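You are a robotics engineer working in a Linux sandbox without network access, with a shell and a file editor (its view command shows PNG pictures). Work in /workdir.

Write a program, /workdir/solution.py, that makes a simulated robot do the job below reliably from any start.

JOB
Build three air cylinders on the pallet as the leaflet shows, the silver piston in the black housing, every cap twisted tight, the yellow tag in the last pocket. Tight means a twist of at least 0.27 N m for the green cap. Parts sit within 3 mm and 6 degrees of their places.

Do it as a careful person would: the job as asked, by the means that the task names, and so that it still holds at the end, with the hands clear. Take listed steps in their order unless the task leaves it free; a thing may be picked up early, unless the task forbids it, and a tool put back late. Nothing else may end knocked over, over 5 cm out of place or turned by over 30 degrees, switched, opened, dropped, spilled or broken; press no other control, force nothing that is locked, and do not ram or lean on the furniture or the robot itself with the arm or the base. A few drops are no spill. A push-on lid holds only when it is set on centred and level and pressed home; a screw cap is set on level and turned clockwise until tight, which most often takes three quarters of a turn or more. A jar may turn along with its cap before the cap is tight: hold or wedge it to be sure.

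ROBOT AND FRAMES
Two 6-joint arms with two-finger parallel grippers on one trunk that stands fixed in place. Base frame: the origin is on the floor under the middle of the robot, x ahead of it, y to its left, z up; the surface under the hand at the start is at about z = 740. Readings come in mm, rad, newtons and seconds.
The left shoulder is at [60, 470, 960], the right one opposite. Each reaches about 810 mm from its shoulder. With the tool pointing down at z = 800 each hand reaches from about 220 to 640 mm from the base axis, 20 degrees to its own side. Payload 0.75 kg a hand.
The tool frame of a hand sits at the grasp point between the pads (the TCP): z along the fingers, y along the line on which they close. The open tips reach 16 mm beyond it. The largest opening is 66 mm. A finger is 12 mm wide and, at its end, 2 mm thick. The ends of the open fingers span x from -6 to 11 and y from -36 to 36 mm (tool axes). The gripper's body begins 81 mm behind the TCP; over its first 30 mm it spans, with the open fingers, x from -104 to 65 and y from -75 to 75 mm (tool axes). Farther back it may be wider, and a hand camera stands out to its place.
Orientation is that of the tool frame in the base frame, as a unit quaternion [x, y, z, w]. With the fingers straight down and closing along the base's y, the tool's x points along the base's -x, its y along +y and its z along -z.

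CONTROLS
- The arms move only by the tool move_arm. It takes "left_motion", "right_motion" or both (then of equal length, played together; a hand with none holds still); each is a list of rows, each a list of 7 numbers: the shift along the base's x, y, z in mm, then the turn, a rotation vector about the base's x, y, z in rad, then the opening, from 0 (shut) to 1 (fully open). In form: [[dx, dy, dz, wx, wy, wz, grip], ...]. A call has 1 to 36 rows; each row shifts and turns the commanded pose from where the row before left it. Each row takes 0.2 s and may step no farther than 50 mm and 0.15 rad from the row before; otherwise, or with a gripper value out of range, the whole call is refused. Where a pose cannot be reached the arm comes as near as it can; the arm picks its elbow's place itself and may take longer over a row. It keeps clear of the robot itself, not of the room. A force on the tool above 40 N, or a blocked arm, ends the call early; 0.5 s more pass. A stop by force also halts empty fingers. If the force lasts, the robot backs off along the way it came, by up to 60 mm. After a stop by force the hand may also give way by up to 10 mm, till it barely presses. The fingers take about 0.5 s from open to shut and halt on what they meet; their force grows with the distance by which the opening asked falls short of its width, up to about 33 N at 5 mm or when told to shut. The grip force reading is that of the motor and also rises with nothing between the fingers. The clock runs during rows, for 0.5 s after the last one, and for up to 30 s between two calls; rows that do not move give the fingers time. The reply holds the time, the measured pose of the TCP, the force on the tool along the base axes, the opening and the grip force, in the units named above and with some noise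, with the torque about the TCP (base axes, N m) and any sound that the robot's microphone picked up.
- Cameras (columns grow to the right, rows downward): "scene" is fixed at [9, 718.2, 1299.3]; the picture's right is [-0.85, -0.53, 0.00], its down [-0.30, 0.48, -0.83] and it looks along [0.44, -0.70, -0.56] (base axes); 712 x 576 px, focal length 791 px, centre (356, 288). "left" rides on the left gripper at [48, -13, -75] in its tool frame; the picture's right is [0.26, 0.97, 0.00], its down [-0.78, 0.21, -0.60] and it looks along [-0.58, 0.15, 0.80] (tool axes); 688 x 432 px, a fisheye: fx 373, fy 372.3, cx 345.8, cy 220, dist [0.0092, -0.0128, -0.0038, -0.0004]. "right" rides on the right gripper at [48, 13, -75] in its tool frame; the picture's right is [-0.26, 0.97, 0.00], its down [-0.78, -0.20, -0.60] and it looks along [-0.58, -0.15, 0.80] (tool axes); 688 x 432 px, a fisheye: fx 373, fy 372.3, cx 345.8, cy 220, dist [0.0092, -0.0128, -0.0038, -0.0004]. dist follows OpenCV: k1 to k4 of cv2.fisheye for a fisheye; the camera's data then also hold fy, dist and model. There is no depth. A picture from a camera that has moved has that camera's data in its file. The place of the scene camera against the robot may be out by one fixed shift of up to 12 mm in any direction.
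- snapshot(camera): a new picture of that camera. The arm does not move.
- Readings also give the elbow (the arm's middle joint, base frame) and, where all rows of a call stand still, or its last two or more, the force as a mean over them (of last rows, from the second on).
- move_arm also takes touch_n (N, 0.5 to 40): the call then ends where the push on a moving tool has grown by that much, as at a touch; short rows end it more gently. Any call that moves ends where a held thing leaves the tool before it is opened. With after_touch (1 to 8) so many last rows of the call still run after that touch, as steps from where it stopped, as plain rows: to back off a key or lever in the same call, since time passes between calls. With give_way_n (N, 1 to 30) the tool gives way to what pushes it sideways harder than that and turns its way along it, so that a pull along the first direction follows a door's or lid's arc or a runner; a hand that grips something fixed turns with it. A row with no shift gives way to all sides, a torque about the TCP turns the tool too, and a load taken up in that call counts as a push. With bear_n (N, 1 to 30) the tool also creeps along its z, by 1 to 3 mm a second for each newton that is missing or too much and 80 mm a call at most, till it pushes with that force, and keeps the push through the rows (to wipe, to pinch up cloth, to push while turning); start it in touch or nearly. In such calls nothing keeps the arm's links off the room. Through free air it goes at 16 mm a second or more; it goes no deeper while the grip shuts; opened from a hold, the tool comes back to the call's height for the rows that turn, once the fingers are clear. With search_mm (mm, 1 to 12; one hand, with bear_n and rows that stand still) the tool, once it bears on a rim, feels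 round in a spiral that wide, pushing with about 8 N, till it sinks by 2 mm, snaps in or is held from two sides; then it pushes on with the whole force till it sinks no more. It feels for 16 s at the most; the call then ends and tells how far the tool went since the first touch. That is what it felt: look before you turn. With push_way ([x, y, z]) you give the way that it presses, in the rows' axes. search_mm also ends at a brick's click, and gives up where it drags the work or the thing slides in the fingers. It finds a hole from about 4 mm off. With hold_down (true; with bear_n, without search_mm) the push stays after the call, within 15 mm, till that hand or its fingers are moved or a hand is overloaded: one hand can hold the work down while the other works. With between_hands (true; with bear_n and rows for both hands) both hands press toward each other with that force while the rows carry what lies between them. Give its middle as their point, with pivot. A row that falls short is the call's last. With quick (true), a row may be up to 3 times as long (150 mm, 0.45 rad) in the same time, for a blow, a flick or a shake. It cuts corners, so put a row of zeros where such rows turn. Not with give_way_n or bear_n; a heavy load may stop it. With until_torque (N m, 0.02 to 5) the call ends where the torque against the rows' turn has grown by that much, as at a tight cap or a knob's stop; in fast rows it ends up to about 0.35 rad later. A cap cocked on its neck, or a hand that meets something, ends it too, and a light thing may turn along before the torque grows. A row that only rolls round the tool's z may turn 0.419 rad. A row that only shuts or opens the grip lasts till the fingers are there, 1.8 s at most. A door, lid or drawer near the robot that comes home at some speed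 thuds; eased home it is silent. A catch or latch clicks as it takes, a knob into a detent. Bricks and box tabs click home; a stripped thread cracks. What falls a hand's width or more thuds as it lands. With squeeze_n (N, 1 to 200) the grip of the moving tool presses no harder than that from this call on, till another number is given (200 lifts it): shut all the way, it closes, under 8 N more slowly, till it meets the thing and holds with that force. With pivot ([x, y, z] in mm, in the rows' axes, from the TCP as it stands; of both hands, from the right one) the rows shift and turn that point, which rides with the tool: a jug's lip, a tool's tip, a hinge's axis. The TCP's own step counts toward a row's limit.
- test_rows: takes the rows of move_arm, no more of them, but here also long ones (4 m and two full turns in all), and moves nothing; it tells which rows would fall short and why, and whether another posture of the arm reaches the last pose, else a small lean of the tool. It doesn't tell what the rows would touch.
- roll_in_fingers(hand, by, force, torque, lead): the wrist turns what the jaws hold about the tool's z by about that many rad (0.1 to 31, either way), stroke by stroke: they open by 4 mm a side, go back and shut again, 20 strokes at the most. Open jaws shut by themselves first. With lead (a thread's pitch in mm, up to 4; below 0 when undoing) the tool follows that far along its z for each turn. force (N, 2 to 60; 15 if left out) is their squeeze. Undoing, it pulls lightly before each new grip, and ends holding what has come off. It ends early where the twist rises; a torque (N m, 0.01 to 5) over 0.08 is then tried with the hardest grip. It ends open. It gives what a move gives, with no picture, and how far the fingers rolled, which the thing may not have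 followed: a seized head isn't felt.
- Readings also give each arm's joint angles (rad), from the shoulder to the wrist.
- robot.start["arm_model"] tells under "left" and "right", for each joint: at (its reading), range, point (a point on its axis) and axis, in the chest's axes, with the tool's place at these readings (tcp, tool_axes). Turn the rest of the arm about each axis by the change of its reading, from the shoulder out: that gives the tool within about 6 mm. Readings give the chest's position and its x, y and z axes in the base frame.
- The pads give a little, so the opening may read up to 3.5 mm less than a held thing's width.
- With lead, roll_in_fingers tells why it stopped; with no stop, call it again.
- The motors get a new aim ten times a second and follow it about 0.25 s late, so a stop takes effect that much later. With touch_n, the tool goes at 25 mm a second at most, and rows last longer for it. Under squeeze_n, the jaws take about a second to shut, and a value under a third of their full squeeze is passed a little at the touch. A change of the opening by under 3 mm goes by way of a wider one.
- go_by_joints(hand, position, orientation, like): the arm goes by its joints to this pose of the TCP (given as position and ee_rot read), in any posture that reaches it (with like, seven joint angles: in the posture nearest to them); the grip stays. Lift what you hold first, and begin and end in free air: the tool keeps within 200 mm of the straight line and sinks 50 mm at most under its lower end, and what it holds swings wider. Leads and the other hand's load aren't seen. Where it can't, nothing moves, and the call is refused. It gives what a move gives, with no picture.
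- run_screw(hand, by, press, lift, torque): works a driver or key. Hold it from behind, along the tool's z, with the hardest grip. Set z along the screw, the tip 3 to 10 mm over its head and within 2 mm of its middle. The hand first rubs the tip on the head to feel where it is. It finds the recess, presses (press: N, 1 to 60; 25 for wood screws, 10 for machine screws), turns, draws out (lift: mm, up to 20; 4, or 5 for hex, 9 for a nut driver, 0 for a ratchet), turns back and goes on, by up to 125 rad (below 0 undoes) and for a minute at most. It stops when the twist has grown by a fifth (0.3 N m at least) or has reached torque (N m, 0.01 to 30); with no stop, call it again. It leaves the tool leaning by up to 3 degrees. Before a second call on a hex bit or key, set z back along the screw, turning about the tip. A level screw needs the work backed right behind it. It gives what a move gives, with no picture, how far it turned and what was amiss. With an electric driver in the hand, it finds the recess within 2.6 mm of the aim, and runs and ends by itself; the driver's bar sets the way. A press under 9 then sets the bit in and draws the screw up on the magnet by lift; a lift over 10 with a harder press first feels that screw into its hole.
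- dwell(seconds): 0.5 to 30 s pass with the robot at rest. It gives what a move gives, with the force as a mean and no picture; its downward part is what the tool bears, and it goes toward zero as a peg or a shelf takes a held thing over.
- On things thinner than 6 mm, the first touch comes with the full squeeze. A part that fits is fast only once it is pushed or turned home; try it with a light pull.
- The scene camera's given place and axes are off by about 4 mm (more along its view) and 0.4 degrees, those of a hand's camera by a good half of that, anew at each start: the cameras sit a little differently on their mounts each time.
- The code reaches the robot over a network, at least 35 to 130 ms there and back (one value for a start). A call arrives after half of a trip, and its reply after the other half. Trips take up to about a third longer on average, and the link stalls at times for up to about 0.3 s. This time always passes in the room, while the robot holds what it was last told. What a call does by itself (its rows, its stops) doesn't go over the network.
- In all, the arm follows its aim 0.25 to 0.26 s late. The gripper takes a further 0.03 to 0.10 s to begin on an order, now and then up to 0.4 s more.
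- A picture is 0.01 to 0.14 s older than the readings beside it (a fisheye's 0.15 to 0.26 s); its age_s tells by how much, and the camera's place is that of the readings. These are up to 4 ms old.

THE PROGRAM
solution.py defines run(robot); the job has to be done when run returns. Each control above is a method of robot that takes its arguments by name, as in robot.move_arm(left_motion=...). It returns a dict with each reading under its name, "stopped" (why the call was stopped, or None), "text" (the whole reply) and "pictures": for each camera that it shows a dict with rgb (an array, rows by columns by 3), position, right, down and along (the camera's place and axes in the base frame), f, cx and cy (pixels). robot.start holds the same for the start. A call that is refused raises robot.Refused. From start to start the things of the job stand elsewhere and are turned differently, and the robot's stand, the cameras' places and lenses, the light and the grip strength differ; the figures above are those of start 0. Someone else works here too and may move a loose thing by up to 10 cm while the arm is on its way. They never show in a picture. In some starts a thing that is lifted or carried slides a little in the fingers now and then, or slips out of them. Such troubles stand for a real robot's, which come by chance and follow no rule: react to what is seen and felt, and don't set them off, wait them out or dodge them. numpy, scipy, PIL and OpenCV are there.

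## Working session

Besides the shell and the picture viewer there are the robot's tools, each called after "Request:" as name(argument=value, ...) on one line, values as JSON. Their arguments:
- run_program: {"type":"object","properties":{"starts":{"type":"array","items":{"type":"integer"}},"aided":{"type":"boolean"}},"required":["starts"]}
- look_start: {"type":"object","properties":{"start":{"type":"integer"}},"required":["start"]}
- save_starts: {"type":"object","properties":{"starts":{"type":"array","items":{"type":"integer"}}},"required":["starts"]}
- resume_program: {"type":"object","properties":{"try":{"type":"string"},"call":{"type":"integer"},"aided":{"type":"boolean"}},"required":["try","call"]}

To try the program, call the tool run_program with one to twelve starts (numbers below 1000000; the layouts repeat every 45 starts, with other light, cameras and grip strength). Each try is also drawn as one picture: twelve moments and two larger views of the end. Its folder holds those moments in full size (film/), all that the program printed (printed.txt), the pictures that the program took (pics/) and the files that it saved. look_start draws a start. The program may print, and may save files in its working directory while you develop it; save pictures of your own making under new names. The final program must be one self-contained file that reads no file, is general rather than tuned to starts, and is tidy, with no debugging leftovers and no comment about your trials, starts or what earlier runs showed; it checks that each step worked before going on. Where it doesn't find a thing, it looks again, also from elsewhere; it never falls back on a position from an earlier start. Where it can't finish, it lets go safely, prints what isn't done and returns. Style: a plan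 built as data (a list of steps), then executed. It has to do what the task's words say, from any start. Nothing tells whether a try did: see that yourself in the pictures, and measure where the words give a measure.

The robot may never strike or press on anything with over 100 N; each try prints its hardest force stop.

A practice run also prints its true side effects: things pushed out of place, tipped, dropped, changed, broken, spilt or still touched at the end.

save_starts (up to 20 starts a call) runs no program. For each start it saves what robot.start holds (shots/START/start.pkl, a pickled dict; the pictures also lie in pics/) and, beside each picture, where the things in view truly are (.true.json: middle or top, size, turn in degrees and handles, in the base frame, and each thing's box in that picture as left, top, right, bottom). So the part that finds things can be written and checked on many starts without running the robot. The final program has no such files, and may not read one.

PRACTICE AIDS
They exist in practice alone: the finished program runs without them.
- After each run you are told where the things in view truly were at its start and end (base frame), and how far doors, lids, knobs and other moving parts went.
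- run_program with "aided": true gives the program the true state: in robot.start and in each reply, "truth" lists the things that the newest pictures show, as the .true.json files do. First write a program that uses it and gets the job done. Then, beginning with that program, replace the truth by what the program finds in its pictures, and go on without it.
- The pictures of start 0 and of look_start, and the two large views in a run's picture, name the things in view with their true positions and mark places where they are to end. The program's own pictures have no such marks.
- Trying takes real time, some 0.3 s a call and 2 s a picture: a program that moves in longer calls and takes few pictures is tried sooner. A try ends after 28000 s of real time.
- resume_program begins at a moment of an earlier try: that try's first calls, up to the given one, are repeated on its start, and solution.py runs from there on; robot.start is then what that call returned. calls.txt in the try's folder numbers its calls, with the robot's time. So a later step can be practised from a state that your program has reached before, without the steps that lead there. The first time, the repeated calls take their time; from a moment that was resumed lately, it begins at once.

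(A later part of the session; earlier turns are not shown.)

```bash
cd /workdir && cat src/g_survey.py src/h_bench.py
```

```text
# ---------------------------------------------------------------------------- making out the bench

LEAFLET_LEAN, LEAFLET_LENGTH, LEAFLET_TOP = 26.8 * DEG, 297.0, 1010.0
PALLET_HALF, HOLDER_TOP, PEG_TOP = (86.0, 64.0), 754.0, 761.0
TRUNK = Block(np.zeros(2), 850.0, half=(170.0, 400.0))


def find_leaflet(views, pallet):
    """The frame of the leaflet's board, x across it and y up it: the plane on which its print looks alike in all views."""
    prints = []
    for view in views:
        grey = np.log(view.colour.mean(2) + 0.05)
        detail = cv2.GaussianBlur(grey, (0, 0), 3) - cv2.GaussianBlur(grey, (0, 0), 9)
        prints.append(np.tanh(detail / 0.1) * cv2.erode(np.uint8(view.free), np.ones((21, 21))))
    board = np.mgrid[-240:241:8, 20:170:8, 0:1].reshape(3, -1).T

    def frame(distance, yaw):
        return pose([pallet[0, 3] + distance, pallet[1, 3], TABLE],
                    rot_z(yaw) @ rot_y(LEAFLET_LEAN - np.pi / 2) @ rot_z(-np.pi / 2))

    def likeness(guess):
        pixels = [view.project(carry(frame(*guess), board)) for view in views]
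        seen = np.array([sample(image, at) * view.shows(at) for view, image, at in zip(views, prints, pixels)])
        return np.sum(seen.sum(0) ** 2 - (seen ** 2).sum(0))

    distance, yaw = max(itertools.product(np.arange(60, 300, 8), np.arange(-20, 21, 4) * DEG), key=likeness)
    return frame(*max(itertools.product(distance + np.arange(-6, 7, 2), yaw + np.arange(-3, 4) * DEG), key=likeness))


def colour_map(views, colours, height):
    """For each cell, the share of the views in which it has one of these colours."""
    votes, count = 0, 0
    for view in views:
        covered, shown = mapped(view, np.float32(sum(colour.covers(view.colour) for colour in colours) > 0), height)
        votes, count = votes + covered * shown, count + shown
    return votes / np.maximum(count, 1)


def disc(radius):
    return cv2.getStructuringElement(cv2.MORPH_ELLIPSE, (int(2 * radius / CELL) | 1,) * 2)


def find_holders(views):
    """The teal holders."""
    teal = cv2.morphologyEx(np.uint8(colour_map(views, [TEAL, GREENISH], HOLDER_TOP) > 0.45), cv2.MORPH_CLOSE, disc(18))
    teal = cv2.morphologyEx(teal, cv2.MORPH_OPEN, disc(12))
    holders = []
    for contour in cv2.findContours(teal, cv2.RETR_EXTERNAL, cv2.CHAIN_APPROX_NONE)[0]:
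        centre, size, angle = cv2.minAreaRect(np.float32(MAP[contour[:, 0, 1], contour[:, 0, 0]]))
        if 35 < min(size) < 80 and max(size) > 90:
            holders.append(Block(np.array(centre), HOLDER_TOP, half=np.array(size) / 2, yaw=angle * DEG))
    return holders


def find_cloth(views):
    """Blocks that cover any red thing that is larger than a housing."""
    red = cv2.morphologyEx(np.uint8(colour_map(views, [REDDISH], 770) > 0.4), cv2.MORPH_CLOSE, disc(8))
    red = cv2.morphologyEx(red, cv2.MORPH_OPEN, disc(32))
    inward = CELL * cv2.distanceTransform(red, cv2.DIST_L2, 5)[::20, ::20]
    return [Block(place, TABLE + min(80, 40 + depth), 22) for place, depth in zip(MAP[::20, ::20][inward > 0], inward[inward > 0])]


def likely_places(views, kind, heights, allowed, count):
    """Places on the map where edges of all directions meet the kind's colour, the likeliest first."""
    blur = (0, 0), (0.5 * kind.radius + 2) / CELL
    total, weight = 0, 0.5
    for view in views:
        colours, shown = mapped(view, view.colour, heights + kind.height / 2)
        slope = np.dstack(np.gradient(np.log(colours[..., 2 if kind is SPRING else 1] + 0.05)))
        slope = slope / (norm(slope) + 0.04)[..., None] * cv2.erode(np.uint8(shown), np.ones((3, 3)))[..., None]
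        slope = slope[..., 0] + 1j * slope[..., 1]
        edges, straight = cv2.GaussianBlur(abs(slope) ** 2, *blur), slope ** 2
        knots = edges - np.hypot(cv2.GaussianBlur(straight.real, *blur), cv2.GaussianBlur(straight.imag, *blur))
        total = total + knots * cv2.GaussianBlur(np.float32(kind.colour.covers(colours) & shown), *blur)
        weight = weight + cv2.GaussianBlur(np.float32(shown), *blur) ** 2
    cue = allowed * total / weight
    peaks = (cue == cv2.dilate(cue, disc(kind.radius))) & (cue > max(0.02, 0.12 * cue.max()))
    return MAP[peaks][np.argsort(-cue[peaks])][:count]


# Where each hand takes the pictures of a survey: x, y to its own side, heading to its own side and lean in degrees.
SURVEY = {"left": [(250, 280, -15, -10), (380, 280, -5, -10), (500, 220, -45, -5), (400, 100, -10, -10), (250, 110, 5, -10)],
          "right": [(250, 210, -15, -10), (380, 210, -5, -10), (500, 150, -45, -5), (400, 40, -10, -10), (250, 50, 5, -10)]}
SURVEY_HEIGHT, TRAVEL_HEIGHT = 940.0, 838.0


class Bench:
    """The robot's two arms and all that is known about the things in front of it."""

    def __init__(self, robot, kinds):
        self.arms = [Arm(robot, "right"), Arm(robot, "left")]
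        self.arms[0].other, self.arms[1].other = self.arms[::-1]
        self.calibration = Calibration(self.arms)
        self.wanted = list(kinds)
        self.loose, self.holders, self.cloth = [], [], []
        self.filled = {pocket: [] for pocket in POCKETS}
        self.ledges = {}
        self.leaflet = self.area = None
        self.parked, self.misses = set(), []

    # ---- room

    @property
    def pallet(self):
        return self.calibration.pallet

    @property
    def pallet_block(self):
        return Block(self.pallet[:3, 3], PALLET_TOP, half=PALLET_HALF, yaw=yaw_of(self.pallet))

    def pocket(self, name):
        return carry(self.pallet, [*POCKETS[name], 0])

    def gaps(self, pocket):
        """The yaw of the gaps between the ledges of the housing in this pocket, up to a third of a turn."""
        return yaw_of(self.pallet) + self.ledges[pocket] + THIRD / 2

    def top_in(self, pocket):
        return PALLET_TOP + max([kind.seat + kind.height for kind in self.filled[pocket]], default=0)

    def blocks(self, but=()):
        """All that is in the way, but for these parts and for what stands in these pockets."""
        blocks = [TRUNK, self.pallet_block, *self.holders, *self.cloth]
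        blocks += [Block(holder.centre, PEG_TOP, 4, np.where(holder.half > 40, holder.half - 15, 0), holder.yaw)
                   for holder in self.holders]
        blocks += [Block(self.pocket(name), self.top_in(name), RADIUS) for name in POCKETS
                   if self.filled[name] and name not in but]
        for part in self.loose:
            if part not in but:
                size = part.kind.radius if part.upright else np.hypot(part.kind.radius, part.kind.height / 2)
                blocks.append(Block(part.middle, 2 * part.middle[2] - part.level + 4 * (not part.upright), size + 1))
        return np.array([block.row for block in blocks])

    def clearance(self, arm, tool, opening, blocks):
        """How near the hand comes to anything, less an allowance that grows toward its wrist."""
        local = hand_points(arm.side, round(opening))
        points, behind = carry(tool, local), TIP[2] - local[:, 2]
        room = np.maximum((points - self.leaflet[:3, 3]) @ self.leaflet[:3, 2], points[:, 2] - LEAFLET_TOP) - 4
        room = np.where(behind > 35, np.minimum(room, points[:, 2] - TABLE), room)
        near = blocks[distances(points[::8], blocks).min(0) < 50]
        if len(near):
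            low = points[:, 2] < near[:, -1].max() + 15
            room[low] = np.minimum(room[low], distances(points[low], near).min(1))
        return np.min(room - np.minimum(0.05 * behind, 5))

    def free_spots(self, part, count=9):
        """Places on the bare table, well apart, at which this part can be set down."""
        cells = MAP[::6, ::6].reshape(-1, 2)
        room = beside(cells[:, None], *self.blocks([part]).T[:-1]).min(1)
        room = np.minimum(room, -(cells - self.leaflet[:2, 3]) @ unit(self.leaflet[:2, 1]) - 15) - part.kind.radius
        room[(cells @ self.area[:, :2].T + self.area[:, 2]).max(1) > 0] = 0
        liking = np.where(room > 12, np.minimum(room, 50) - 0.04 * norm(cells - [350, 0]), -np.inf)
        spots = []
        while len(spots) < count and liking.max() > -np.inf:
            spots.append(np.r_[cells[np.argmax(liking)], TABLE])
            liking[norm(cells - spots[-1][:2]) < 55] = -np.inf
        return spots

    # ---- getting about

    def travel(self, arm, goal, rest=1, alone=True):
        """Takes the hand up, over everything and down to the goal, once the other hand is out of the way."""
        if alone:
            self.park(arm.other)
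        self.parked.discard(arm)
        for height, bow in ((0, 0), (30, 30), (70, 70)):
            up, across, down = arm.route(goal, TRAVEL_HEIGHT + height, bow)
            if self.leaflet is None or all(self.clearance(arm, arm.forward(joints), 66, np.array([TRUNK.row])) > 4 for joints in across):
                break
        path = [arm.backward(arm.read)]
        for joints in up + across + down:
            if abs(joints - path[-1]).max() > 1e-4:
                path.append(joints)
        if path[1:]:
            arm.follow(path[1:], rest)

    def park(self, arm):
        if arm not in self.parked:
            self.travel(arm, pose([270, 400 * arm.side, 1000], tool_axes(-15 * DEG * arm.side, 0)), rest=0, alone=False)
            self.parked.add(arm)

    # ---- looking

    def look(self, arm):
        view = arm.look()
        self.calibration.follow(view)
        return view

    def see_pallet(self, view, least=30):
        """Corrects the pallet's pose and the arm's errors by what the view shows of the pallet."""
        bare = copy.copy(view)
        for name in POCKETS:
            if self.filled[name]:
                bare.hide(self.pocket(name) + np.r_[ring(RADIUS, 0), ring(RADIUS, self.top_in(name) - PALLET_TOP)], 3)
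        fit = self.calibration.learn(bare, pallet_outline([name for name in POCKETS if not self.filled[name]]), least=least)
        view.camera = bare.camera
        return fit

    def vantage(self, view, swing):
        """A pose from which the hand that took this view sees the most of the pallet."""
        arm, probe, centre = view.arm, copy.copy(view), self.pallet[:3, 3]
        points = carry(self.pallet, pallet_outline(POCKETS)[:, 0])
        heading = arm.bearing(centre) + swing

        def worth(tool):
            probe.camera = tool @ arm.mount
            if tool[0, 3] < 235 or arm.strain(tool) > 8:
                return -1
            return probe.shows(probe.project(points), 25).mean() * (probe.eye - centre)[2] / norm(probe.eye - centre) ** 1.5

        return max((pose([*(centre - back * rot_z(heading)[:, 0])[:2], height], tool_axes(heading, lean * DEG))
                    for back in range(20, 280, 20) for height in (880, 910) for lean in (-10, 0, 10, 20)), key=worth)

    def find_pallet(self, views):
        """Finds the pallet in the views, then looks at it closely with each hand. Returns these further views."""
        score, guess = spot_pallet(views, 18)
        if score < 3:
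            raise Setback("the pallet is not to be seen")
        self.calibration.set_pallet(guess, 15, 5 * DEG)
        closer = []
        for arm in self.arms[::-1]:
            for swing in (25, -25, 0, 45):
                self.travel(arm, self.vantage(next(view for view in views if view.arm is arm), swing * DEG))
                view = self.look(arm)
                score, start = spot_pallet([view], 4, self.pallet)
                if score > 1.5 and self.calibration.learn(view, pallet_outline(POCKETS, label=False), start):
                    closer.append(view)
                dev.log('vantage', arm.name, score, len(closer), self.calibration.state[:3])  #DBG
                if sum(view.arm is arm for view in closer) == 2:
                    break
            else:
                raise Setback(f"the {arm.name} hand does not make out the pallet")
        for view in views + closer:
            view.arm.place(view)
        turned = self.pallet @ pose([0, 0, 0], rot_z(np.pi))
        if print_on_label(views + closer, turned) > print_on_label(views + closer, self.pallet):
            self.calibration.state[2] += np.pi
        return closer

    def overviews(self):
        """Pictures of the whole table by both hands, from other places each time that a part has been missed."""
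        views, offset = [], 22 * rot_z(2.4 * len(self.misses))[:2, 0] * bool(self.misses)
        for arm in self.arms:
            arm.want_opening(MAX_OPENING)
            for x, y, heading, lean in SURVEY[arm.name]:
                self.travel(arm, pose([x + offset[0], arm.side * y + offset[1], SURVEY_HEIGHT],
                                      tool_axes(arm.side * heading * DEG, lean * DEG)))
                views.append(arm.look())
        return views

    def settle(self, views, closer=()):
        """Learns from the views what they show of the pallet, and places them all by what is then known."""
        for view in views:
            self.calibration.follow(view)
            self.see_pallet(view, least=40)
        self.calibration.forget_passing([*views, *closer])

    def note_parts(self, views, kinds):
        """Notes anew where the parts of these kinds lie. What has been missed at a close look counts for less."""
        for view in views:
            view.hide(carry(self.leaflet, box_corners((-320, 320), (0, LEAFLET_LENGTH), (0, 1))), 2)
        self.loose = [part for part in self.loose if part.kind not in kinds]
        for kind in sorted(set(kinds), key=lambda kind: (-kind.radius, -kind.least_score, kind.name)):
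            parts = self.search(views, kind, self.wanted.count(kind) + 5)
            for part in parts:
                part.score *= 0.6 ** sum(miss.kind is kind and norm(miss.middle - part.middle) < 12 for miss in self.misses if miss)
            self.loose += sorted(parts, key=lambda part: -part.score)[:self.wanted.count(kind)]
        dev.log('loose', *[f'\n  {p.kind.name} {p.middle} tilt {tilt_of(p.frame) / DEG:.0f} {p.score:.2f}' for p in self.loose if p.kind in kinds])  #DBG

    def survey(self):
        """Makes out the fingers, the pallet, the leaflet, the holders and the parts."""
        views = self.overviews()
        for arm in self.arms:
            arm.find_fingers([view for view in views if view.arm is arm])
        closer = self.find_pallet(views)
        self.settle(views, closer)
        views += closer
        self.leaflet = find_leaflet(views, self.pallet)
        for view in views:
            view.hide(carry(self.leaflet, box_corners((-320, 320), (0, LEAFLET_LENGTH), (0, 1))), 2)
        self.holders, self.cloth = find_holders(views), find_cloth(views)
        self.note_parts(views, self.wanted)
        self.area = ConvexHull([part.middle[:2] for part in self.loose if part.score > 0.4]
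                               + list(carry(self.pallet, ring(100, 0))[:, :2])).equations

    def look_again(self, kind, missed):
        """Looks over the table for the parts of this kind, after one was not where it was thought to be."""
        self.misses.append(missed)
        views = self.overviews()
        self.calibration.loosen_pallet(1, 0.5 * DEG)
        self.settle(views)
        self.note_parts(views, [kind])

    def levels_at(self, place, kind):
        """The heights on which a part near this place may rest."""
        off_holder = min([holder.aside(place) for holder in self.holders], default=99)
        off_pallet = self.pallet_block.aside(place)
        return ([TABLE] * int(off_holder > -10 and off_pallet > -12) + [PALLET_TOP] * int(off_pallet < 3)
                + [PEG_TOP if kind is CAP else HOLDER_TOP] * int(off_holder < 4))

    def search(self, views, kind, count, within=None):
        """The parts of this kind that the views show, the surest first, where no other thing is known to be."""
        heights, allowed = np.full(MAP.shape[:2], TABLE), (MAP - self.leaflet[:2, 3]) @ self.leaflet[:2, 1] < 0
        for block in self.holders + [self.pallet_block]:
            heights[block.aside(MAP) < 0] = block.top
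        taken = [Block(self.pocket(name), 0, RADIUS + 4) for name in POCKETS if self.filled[name]]
        taken += [Block(part.middle, 0, part.kind.radius + 3) for part in self.loose
                  if part.kind is not kind and part.score > 0.4]
        allowed &= TRUNK.aside(MAP) > 8
        if within is not None:
            allowed &= within.aside(MAP) < 0
        for block in taken:
            allowed &= block.aside(MAP) > 0
        found = []
        for place in likely_places(views, kind, heights, allowed, count):
            levels = self.levels_at(place, kind)
            spot = np.r_[place, levels[0] + kind.height / 2]
            near = sorted((view for view in views if view.shows(view.project(spot), 8)
                           and norm(spot - view.eye) < 2 * (view.eye - spot)[2]), key=lambda view: norm(spot - view.eye))[:4]
            if near:
                attitudes = kind.attitudes()[::1 if len(views) == 1 else kind.phases]
                score, frame, level = max(((*best_frame(near, kind, [kind.resting(axes, place, level) for axes in attitudes],
                                                        4 if kind is SPRING else 11), level) for level in levels),
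                                          key=lambda result: result[0])
                part = Part(kind, frame, level, score)
                if score > kind.least_score and all(block.aside(part.middle) > 0 for block in taken):
                    found.append(part)
        found.sort(key=lambda part: -part.score)
        return [part for k, part in enumerate(found)
                if all(norm(part.middle - other.middle) > 1.7 * kind.radius for other in found[:k])]
```

```bash
cd /workdir && cat src/i_planner.py src/j_handling.py
```

```text
# ---------------------------------------------------------------------------- choosing how to move a part

LEANS, LYING_LEANS = np.arange(-20, 41, 10) * DEG, np.arange(-40, 51, 10) * DEG
HEADINGS = np.arange(0, 360, 15) * DEG
GAP = 9.0  # by how much the open fingers are wider than the part
DETOUR = 6.0  # the cost of setting a part down on the way
RIM = PALLET_TOP - POCKET_DEPTH + HOUSING_HEIGHT


def pinch_point(lean):
    """The point of the tips that meets the axis of a standing part: toward their lower corner if they lean."""
    return TIP + [3.5 * np.clip(lean / (30 * DEG), -1, 1), 0, 0]


def tool_at(point, heading, lean):
    axes = tool_axes(heading, lean)
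    return pose(point - axes @ pinch_point(lean), axes)


def lowest_tip(tool):
    return carry(tool, FINGER_BODY[:4])[:, 2].min()


@dataclass
class Grasp:
    """A pose of a hand round a part. Its cost is at least that of the arm's posture, and more for want of room."""
    bench: Bench
    blocks: np.ndarray
    arm: Arm
    tool: np.ndarray
    width: float
    entry: float = 0.0  # how far the tips come down beside the part
    extra: float = 0.0

    def least(self):
        cost = self.arm.strain(self.tool)
        return cost + self.extra + (heading_and_lean(self.tool)[1] / (28 * DEG)) ** 2 if cost < 25 else np.inf

    def drift(self):
        """Where the hand is, as seen from this pose, when the tips pass the part's top on their way down."""
        return self.arm.hover(self.tool, self.entry)[:3, 3] - self.tool[:3, 3]

    @property
    def opening(self):
        return min(self.width + GAP + 2 * abs(self.drift @ self.tool[:3, 1]), MAX_OPENING)

    def cost(self):
        tools = [self.tool, shifted(self.tool, self.drift)] if self.entry else [self.tool]
        room = min(self.bench.clearance(self.arm, tool, self.opening, self.blocks) for tool in tools)
        return self.least + (max(7 - room, 0) / 2) ** 2 + 100 * max(0.5 - room, 0) if room > -0.5 else np.inf


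@dataclass
class Move:
    """A part is taken, and put into its pocket or, if there is a spot, down on the table."""
    pick: Grasp = None
    put: Grasp = None
    spot: np.ndarray = None
    extra: float = 0.0

    @property
    def least(self):
        return self.pick.least + self.put.least + self.extra if self.pick else np.inf

    @property
    def cost(self):
        return self.pick.cost + self.put.cost + self.extra if self.pick else np.inf


def cheapest(options):
    best = Move()
    for option in sorted(options, key=lambda option: option.least):
        if option.least >= best.cost:
            break
        if option.cost < best.cost:
            best = option
    return best


class Planner:
    """Finds the easiest next move on a part's way to its pocket."""

    def __init__(self, bench, part, pocket):
        self.bench, self.part, self.pocket, self.kind = bench, part, pocket, part.kind
        self.blocks = bench.blocks(but=[part, pocket] if part.level > PALLET_TOP else [part])
        foot = bench.pocket(pocket) + UP * (self.kind.seat + self.kind.drop)
        self.in_pocket = self.standing_grasps(foot, 0, bench.blocks(but=[part, pocket]))

    def standing_grasps(self, foot, entry, blocks):
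        """For each arm and lean, the grasps at all headings."""
        point = foot + UP * (self.kind.height - self.kind.grip_depth)
        return [[Grasp(self.bench, blocks, arm, tool_at(point, heading, lean), self.kind.width, entry)
                 for heading in HEADINGS] for arm in self.bench.arms for lean in LEANS]

    def lying_grasps(self, frame, level, leans):
        """The grasps across the lying part, with the tips down on what it lies on."""
        along = np.arctan2(frame[1, 2], frame[0, 2])
        for (height, width), heading, lean in itertools.product(self.kind.lying_grips, (along, along + np.pi), leans):
            axes = tool_axes(heading, lean)
            tool = pose(carry(frame, UP * height) - axes @ TIP, axes)
            tool = shifted(tool, axes[:, 2] * (lowest_tip(tool) - level - 0.5) / np.cos(lean))
            for arm in self.bench.arms:
                yield Grasp(self.bench, self.blocks, arm, tool, width, 2 * self.kind.radius)

    @staticmethod
    def pairings(picks, puts, turns=range(len(HEADINGS))):
        """The picks and puts by the same arm at the same lean, their headings one of these steps apart."""
        return [Move(pick, put_row[(k + step) % len(put_row)]) for pick_row, put_row in zip(picks, puts)
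                for k, pick in enumerate(pick_row) if pick.least < np.inf for step in turns]

    @staticmethod
    def from_present_posture(picks):
        """The picks, each dearer by how far the hand has to turn for it."""
        return [replace(pick, extra=min(1.0, norm(pick.tool[:3, :3] - pick.arm.read[:3, :3]).max() / (30 * DEG)))
                for pick in picks]

    def spots(self):
        """Free spots on the table, each with the grasps there and the cost of going on from it."""
        spots = self.bench.free_spots(self.part)
        tables = [self.standing_grasps(spot, self.kind.grip_depth, self.blocks) for spot in spots]
        return sorted(((spot, table, DETOUR + cheapest(self.pairings(table, self.in_pocket)).cost)
                       for spot, table in zip(spots, tables)), key=lambda row: row[2])

    def next_move(self, detours=True):
        if not self.part.upright:
            return self.move_lying() if detours else Move()
        picks = self.standing_grasps(self.part.frame[:3, 3], self.kind.grip_depth, self.blocks)
        picks = [self.from_present_posture(row) for row in picks]
        turns = range(len(HEADINGS))
        if self.kind is CAP:
            first = round((self.bench.gaps(self.pocket) - yaw_of(self.part.frame)) / HEADINGS[1])
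            turns = range(first, first + len(HEADINGS), len(HEADINGS) // 3)
        moves = [cheapest(self.pairings(picks, self.in_pocket, turns))]
        if detours and moves[0].cost > DETOUR + 3 and self.kind is not CYLINDER:
            moves += [replace(cheapest(self.pairings(picks, table)), spot=spot, extra=onward)
                      for spot, table, onward in self.spots]
        return cheapest(moves)

    def set_downs(self, pick, lean, extra):
        """The moves that set the part down at the best spots with this lean, each with the part's frame there."""
        held = inverse(pick.tool) @ self.part.frame
        for (spot, _, onward), heading in itertools.product(self.spots[:5], HEADINGS[::2]):
            frame = self.kind.resting(tool_axes(heading, lean) @ held[:3, :3], spot, TABLE)
            put = Grasp(self.bench, self.blocks, pick.arm, frame @ inverse(held), pick.width)
            if lowest_tip(put.tool) > TABLE - 1:
                yield Move(pick, put, spot, onward + extra), frame

    def move_lying(self):
        """Stands the part up or, where there is no room to take it steeply enough, lays it down elsewhere."""
        picks = self.from_present_posture(self.lying_grasps(self.part.frame, self.part.level, LYING_LEANS))
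        picks = [pick for pick in picks if pick.least < np.inf and pick.cost < np.inf]
        moves = []
        for pick, lean in itertools.product(picks, LYING_LEANS):
            tilt = self.kind.off_upright(tool_axes(0, lean) @ pick.tool[:3, :3].T @ self.part.frame[:3, :3])
            if tilt < self.kind.rights_itself and pick.width == self.kind.width:
                moves += [move for move, _ in self.set_downs(pick, lean, (tilt / (15 * DEG)) ** 2)]
        easiest = cheapest(picks)
        if picks and cheapest(moves).cost > easiest.cost + 3 * DETOUR + 4:
            for move, frame in self.set_downs(easiest, heading_and_lean(easiest.tool)[1], DETOUR + 5):
                steep = [pick for pick in self.lying_grasps(frame, TABLE, LYING_LEANS[-1:])
                         if pick.width == self.kind.width and pick.tool[:3, 2] @ frame[:3, 2] < 0]
                moves.append(replace(move, extra=move.extra + cheapest(steep).cost))
        return cheapest(moves)


# ---------------------------------------------------------------------------- handling a part

LOOKOUT_HEIGHT = 812.0


def backed_off(tool, distance=30.0):
    """The pose drawn back along the fingers by this distance at least, and till they are above all parts."""
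    return tool @ pose([0, 0, -max(distance, (LOOKOUT_HEIGHT - lowest_tip(tool)) / -tool[2, 2])])


def refit(view, kind, frame, shift, lift, tilt, reaches=(4, 3, 2.5)):
    """Fits the part's outline near this frame, from which it may be off by about so much."""
    covariance, axis = spread(shift, shift, lift, tilt, tilt, 0.12 * norm(frame[:2, 2]) + 0.001), frame[:3, 2]
    covariance[3:, 3:] += np.outer(axis, axis) * 0.4 ** 2 * (kind.phases > 1)
    return fit_outline([view], kind.outline, frame, covariance, reaches)


def with_marks(view, frame):
    """A cap's frame, turned so that its x points at one of its marks."""
    yaw, clear = turn_of_marks(view, frame, 15, CAP_HEIGHT, 4)
    dev.log('  marks %.0f %.2f' % (yaw / DEG, clear))  #DBG
    return frame @ pose([0, 0, 0], rot_z(yaw - yaw_of(frame))) if clear > 0.3 else frame


def without(view, kind, frame):
    """The view with what this part covers marked as hidden."""
    view = copy.copy(view)
    view.hide(carry(frame, np.concatenate([ring(radius, height) for radius, height in kind.profile])), 4)
    return view


@dataclass
class Load:
    """A part in a hand, with its frame in the tool's."""
    arm: Arm
    part: Part
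    held: np.ndarray
    width: float

    @property
    def frame(self):
        return self.arm.tool @ self.held

    def upright_at(self, foot, tool, yaw=None):
        """The pose, turned much like this one, at which the part stands upright with its foot there."""
        axes = turn(np.cross(tool[:3, :3] @ self.held[:3, 2], UP)) @ tool[:3, :3]
        if yaw is not None:
            axes = rot_z(wrap(yaw - yaw_of(axes @ self.held[:3, :3]), THIRD)) @ axes
        return pose(foot - axes @ self.held[:3, 3], axes)

    def feel(self):
        if not self.width - 3.5 < self.arm.opening < self.width + 2:
            raise Setback(f"the {self.arm.name} hand does not hold the {self.part.kind.name}")

    def see(self, view, rests_on=None):
        """Corrects where the part sits in the fingers. A small part's distance is best told by what it rests on."""
        self.feel()
        kind, frame = self.part.kind, self.frame
        if rests_on is not None:
            ray = frame[:3, 3] - view.eye
            frame = shifted(frame, ray / ray[2] * np.clip(rests_on - frame[2, 3], -2.5, 2.5))
        dev.keep('held', view, kind=kind.name, frame=frame)  #DBG
        fit = refit(view, kind, frame, 1.2, 0.2 if kind.drop else 1.0, 0.025, (8, 5, 3, 2.5))
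        dev.log('  held', kind.name, fit.matched, fit.shown, twist_between(self.held, inverse(self.arm.tool) @ fit.frame) * [1, 1, 1, 57, 57, 57], (inverse(self.arm.tool) @ fit.frame)[:3, 3])  #DBG
        self.held = inverse(self.arm.tool) @ (with_marks(view, fit.frame) if kind is CAP else fit.frame)


class Handler:
    """Takes parts up, sets them down and puts them into their places."""

    def __init__(self, bench):
        self.bench = bench
        self.load = None

    def sight(self, view, part):
        """Finds the part in a close view, near where it is thought to be. Returns whether it is there."""
        kind, places = part.kind, [part.middle]
        dev.keep('sight', view, kind=kind.name, frame=part.frame, level=part.level)  #DBG
        if kind is SPRING:
            places = likely_places([view], kind, part.level, norm(MAP - part.middle[:2]) < 18, 2)
        score, frame = max((best_frame([view], kind, [kind.resting(axes, place, part.level) for axes in kind.attitudes()],
                                       4 if kind is SPRING else 13) for place in places),
                           key=lambda result: result[0], default=(0, None))
        dev.log(' sight', kind.name, '%.2f' % score, frame is not None and (kind.middle(frame), kind.middle(frame) - part.middle, round(tilt_of(frame) / DEG)), dev.near(part.middle))  #DBG
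        if score > kind.least_score:
            part.frame, part.score = frame, max(part.score, score)
            return self.refine(view, part, 2.0)
        return False

    @staticmethod
    def refine(view, part, doubt):
        fit = refit(view, part.kind, part.frame, doubt, 0.2 if part.kind.drop else doubt, 0.003, (6, 4, 3, 2.5))
        dev.log('  refine', fit.matched, fit.shown, twist_between(part.frame, fit.frame) * [1, 1, 1, 57, 57, 57], part.kind.middle(fit.frame))  #DBG
        part.frame = with_marks(view, fit.frame) if part.kind is CAP else fit.frame
        return fit.share > 0.35

    def approach(self, planner):
        """Brings a hand over the part and looks, till what it sees bears the planned move out. None if the part is gone."""
        move, part = planner.next_move(), planner.part
        for _ in range(4):
            if move.cost == np.inf:
                raise Setback(f"there is no way to take the {part.kind.name}")
            dev.log(dev.n(), 'plan', part.kind.name, '%.1f' % move.cost, move.pick.arm.name, np.array(heading_and_lean(move.pick.tool) + heading_and_lean(move.put.tool)) / DEG, move.spot)  #DBG
            arm, lookout = move.pick.arm, backed_off(move.pick.tool)
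            arm.want_opening(MAX_OPENING)
            self.bench.travel(arm, lookout)
            if not self.sight(self.bench.look(arm), part):
                return None
            move = planner.next_move()
            if move.cost < np.inf and move.pick.arm is arm and norm(twist_between(lookout, move.pick.tool)[3:]) < 18 * DEG:
                return move
        raise Setback(f"the {part.kind.name} looks different from each side")

    def pick(self, part, grasp):
        arm, seen = grasp.arm, part.middle
        arm.want_opening(grasp.opening)
        arm.move(arm.hover(grasp.tool, grasp.entry + 8), step=15, rest=1)
        if not self.refine(self.bench.look(arm), part, 1.0):
            raise Setback(f"the {part.kind.name} is no longer under the hand")
        point = pinch_point(heading_and_lean(grasp.tool)[1])
        target = carry(grasp.tool, point) + part.middle - seen
        arm.line_up(point, target, 0.7)
        path = arm.sink(point, target[2] - 3.5 * (not part.upright))
        arm.drive(arm.course(path), path[-1])
        arm.relax()
        dev.log(dev.n(), ' pick error', carry(arm.tool, point) - target, 'opening %.1f' % arm.opening)  #DBG
        if part.upright and abs(carry(arm.tool, point) - target)[2] > (1.3 if part.kind is CAP else 2.5):
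            arm.line_up(point, target, 1.0, by=ELBOW, tries=4)
            arm.relax()
            dev.log(dev.n(), ' pick error', carry(arm.tool, point) - target)  #DBG
        arm.set_opening(0)
        held = inverse(arm.tool) @ part.frame
        held[1, 3] -= part.kind.middle(held)[1]
        dev.log(dev.n(), ' shut %.1f' % arm.opening, held[:3, 3])  #DBG
        Load(arm, part, held, grasp.width).feel()
        self.load = Load(arm, part, held, grasp.width)
        arm.move(shifted(arm.tool, 14 * UP), step=5, trust=0)

    def let_go(self, opening):
        """Opens the fingers and draws them back to where the camera sees the part."""
        arm, self.load = self.load.arm, None
        arm.relax()
        arm.set_opening(opening)
        tool = arm.tool
        arm.move(shifted(tool, 16 * UP), step=6)
        arm.want_opening(opening)
        arm.move(backed_off(tool, 35))
        arm.set_opening(MAX_OPENING)
        return arm

    def set_down(self, put, spot):
        load, kind = self.load, self.load.part.kind
        self.bench.travel(load.arm, backed_off(put.tool))
        load.see(self.bench.look(load.arm))
        axes = put.tool[:3, :3] @ load.held[:3, :3]
        tool = kind.resting(axes, spot, TABLE) @ inverse(load.held)
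        load.arm.move(shifted(tool, 8 * UP), step=15)
        load.arm.move(shifted(tool, -3 * UP), step=3, trust=0)
        dev.log(dev.n(), ' set down', twist_between(tool, load.arm.tool)[:3], 'tilt %.0f' % (tilt_of(load.frame) / DEG), load.arm.force)  #DBG
        stands = kind.off_upright(axes) < 45 * DEG
        load.part.frame = kind.resting(rot_z(yaw_of(axes)) if stands else axes, spot, TABLE)
        load.part.level = TABLE
        self.let_go(min(2 * kind.radius + GAP + 4, MAX_OPENING))

    def see_pocket(self, view, pocket):
        """The middle of the pocket, or that of the housing in it, at the level of the pallet's top."""
        self.bench.calibration.loosen_pallet(0.5, 0.3 * DEG)
        dev.keep('pocket', view, pocket=pocket, pallet=self.bench.pallet, filled={k: [x.name for x in v] for k, v in self.bench.filled.items()})  #DBG
        seen = self.bench.see_pallet(view)
        expected, doubt = pose(self.bench.pocket(pocket)), 0.4 if seen else 2.0
        reaches = (3, 2.5) if seen else (9, 6, 4, 3, 2.5)
        if self.bench.filled[pocket]:
            fit = refit(view, self.bench.filled[pocket][0], shifted(expected, -POCKET_DEPTH * UP), doubt + 0.5, doubt, 0.003,
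                        (5, *reaches) if seen else reaches)
            fit.frame = shifted(fit.frame, POCKET_DEPTH * UP)
        else:
            fit = fit_outline([view], lambda eye: circle(POCKET_RADIUS, 0, LIGHT, count=80), expected,
                              spread(doubt, doubt, doubt, 0.003, 0.003, 0.001), reaches)
        dev.log('  pocket', seen and (seen.matched, seen.shown), fit.matched, fit.shown, fit.frame[:3, 3] - expected[:3, 3], self.bench.calibration.state[:3] * [1, 1, 57.3])  #DBG
        if fit.matched < 15 and not seen:
            raise Setback(f"the {pocket} pocket is not to be seen")
        return fit.frame[:3, 3]

    def insert(self, put, pocket):
        """Lowers the load into its place and lets go. Returns the arm that did it."""
        load, arm, kind = self.load, self.load.arm, self.load.part.kind
        yaw = self.bench.gaps(pocket) if kind is CAP else None
        mouth = self.bench.pocket(pocket) + UP * kind.mouth
        for attempt in range(6):
            lookout = load.upright_at(mouth, put.tool, yaw) @ pose([-10, 0, -42])
            touching = attempt > 0 and kind.drop > 0
            if attempt == 0:
                self.bench.travel(arm, lookout)
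            elif not touching:
                arm.move(shifted(arm.tool, 12 * UP), lookout, step=10, rest=1)
            view = self.bench.look(arm)
            bare = without(view, kind, load.frame)
            mouth = self.see_pocket(bare, pocket) + UP * kind.mouth
            view.camera = bare.camera
            load.see(view, mouth[2] if touching else None)
            if self.push_in(load.upright_at(mouth, put.tool, yaw), mouth):
                return self.let_go(put.opening)
        raise Setback(f"the {kind.name} does not go in")

    def push_in(self, tool, mouth):
        """Takes the load's foot to the mouth and down from there. Returns whether it has gone in."""
        load, arm, kind, foot = self.load, self.load.arm, self.load.part.kind, self.load.held[:3, 3]
        rim = mouth[2] - kind.mouth + RIM - PALLET_TOP
        depth = kind.mouth - kind.seat
        if kind.mouth:
            depth = min(depth, lowest_tip(tool) - rim - 1.5 * bool(kind.drop))
        if load.frame[2, 3] < mouth[2] + 3:
            arm.move(shifted(arm.tool, 8 * UP), step=4, trust=0)
        arm.move(arm.hover(tool, 8), step=10)
        lined = arm.line_up(foot, mouth + 0.8 * UP, 0.4)
        dev.log('  lined', lined, (lambda q: arm.place_of(q, foot) - mouth)(arm.sink(foot, mouth[2])[-1]))  #DBG
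        path = arm.sink(foot, mouth[2] - 4, step=3)
        arm.drive(arm.course(path), path[-1], trust=0)
        dev.log('  sunk', load.frame[:3, 3] - mouth, arm.force)  #DBG
        end = shifted(arm.tool, mouth - load.frame[:3, 3] - UP * (depth + 2.5 * (not kind.drop)))
        if kind.drop or mouth[2] - load.frame[2, 3] < depth:
            arm.move(pose([*arm.tool[:2, 3], end[2, 3]], arm.tool[:3, :3]) if kind.drop else end, step=2.5, trust=0)
        load.feel()
        gone = mouth[2] - load.frame[2, 3]
        dev.log(dev.n(), ' pushed', kind.name, 'depth %.1f' % depth, load.frame[:3, 3] - mouth, arm.force, 'tips %.1f' % (lowest_tip(arm.tool) - rim))  #DBG
        if kind.drop and gone > 4 and lowest_tip(arm.tool) < rim - 1:
            arm.move(shifted(arm.tool, UP * (rim + 1 - lowest_tip(arm.tool))), step=2, trust=0)
        return gone > (4 if kind.drop else depth - 1.6)
```

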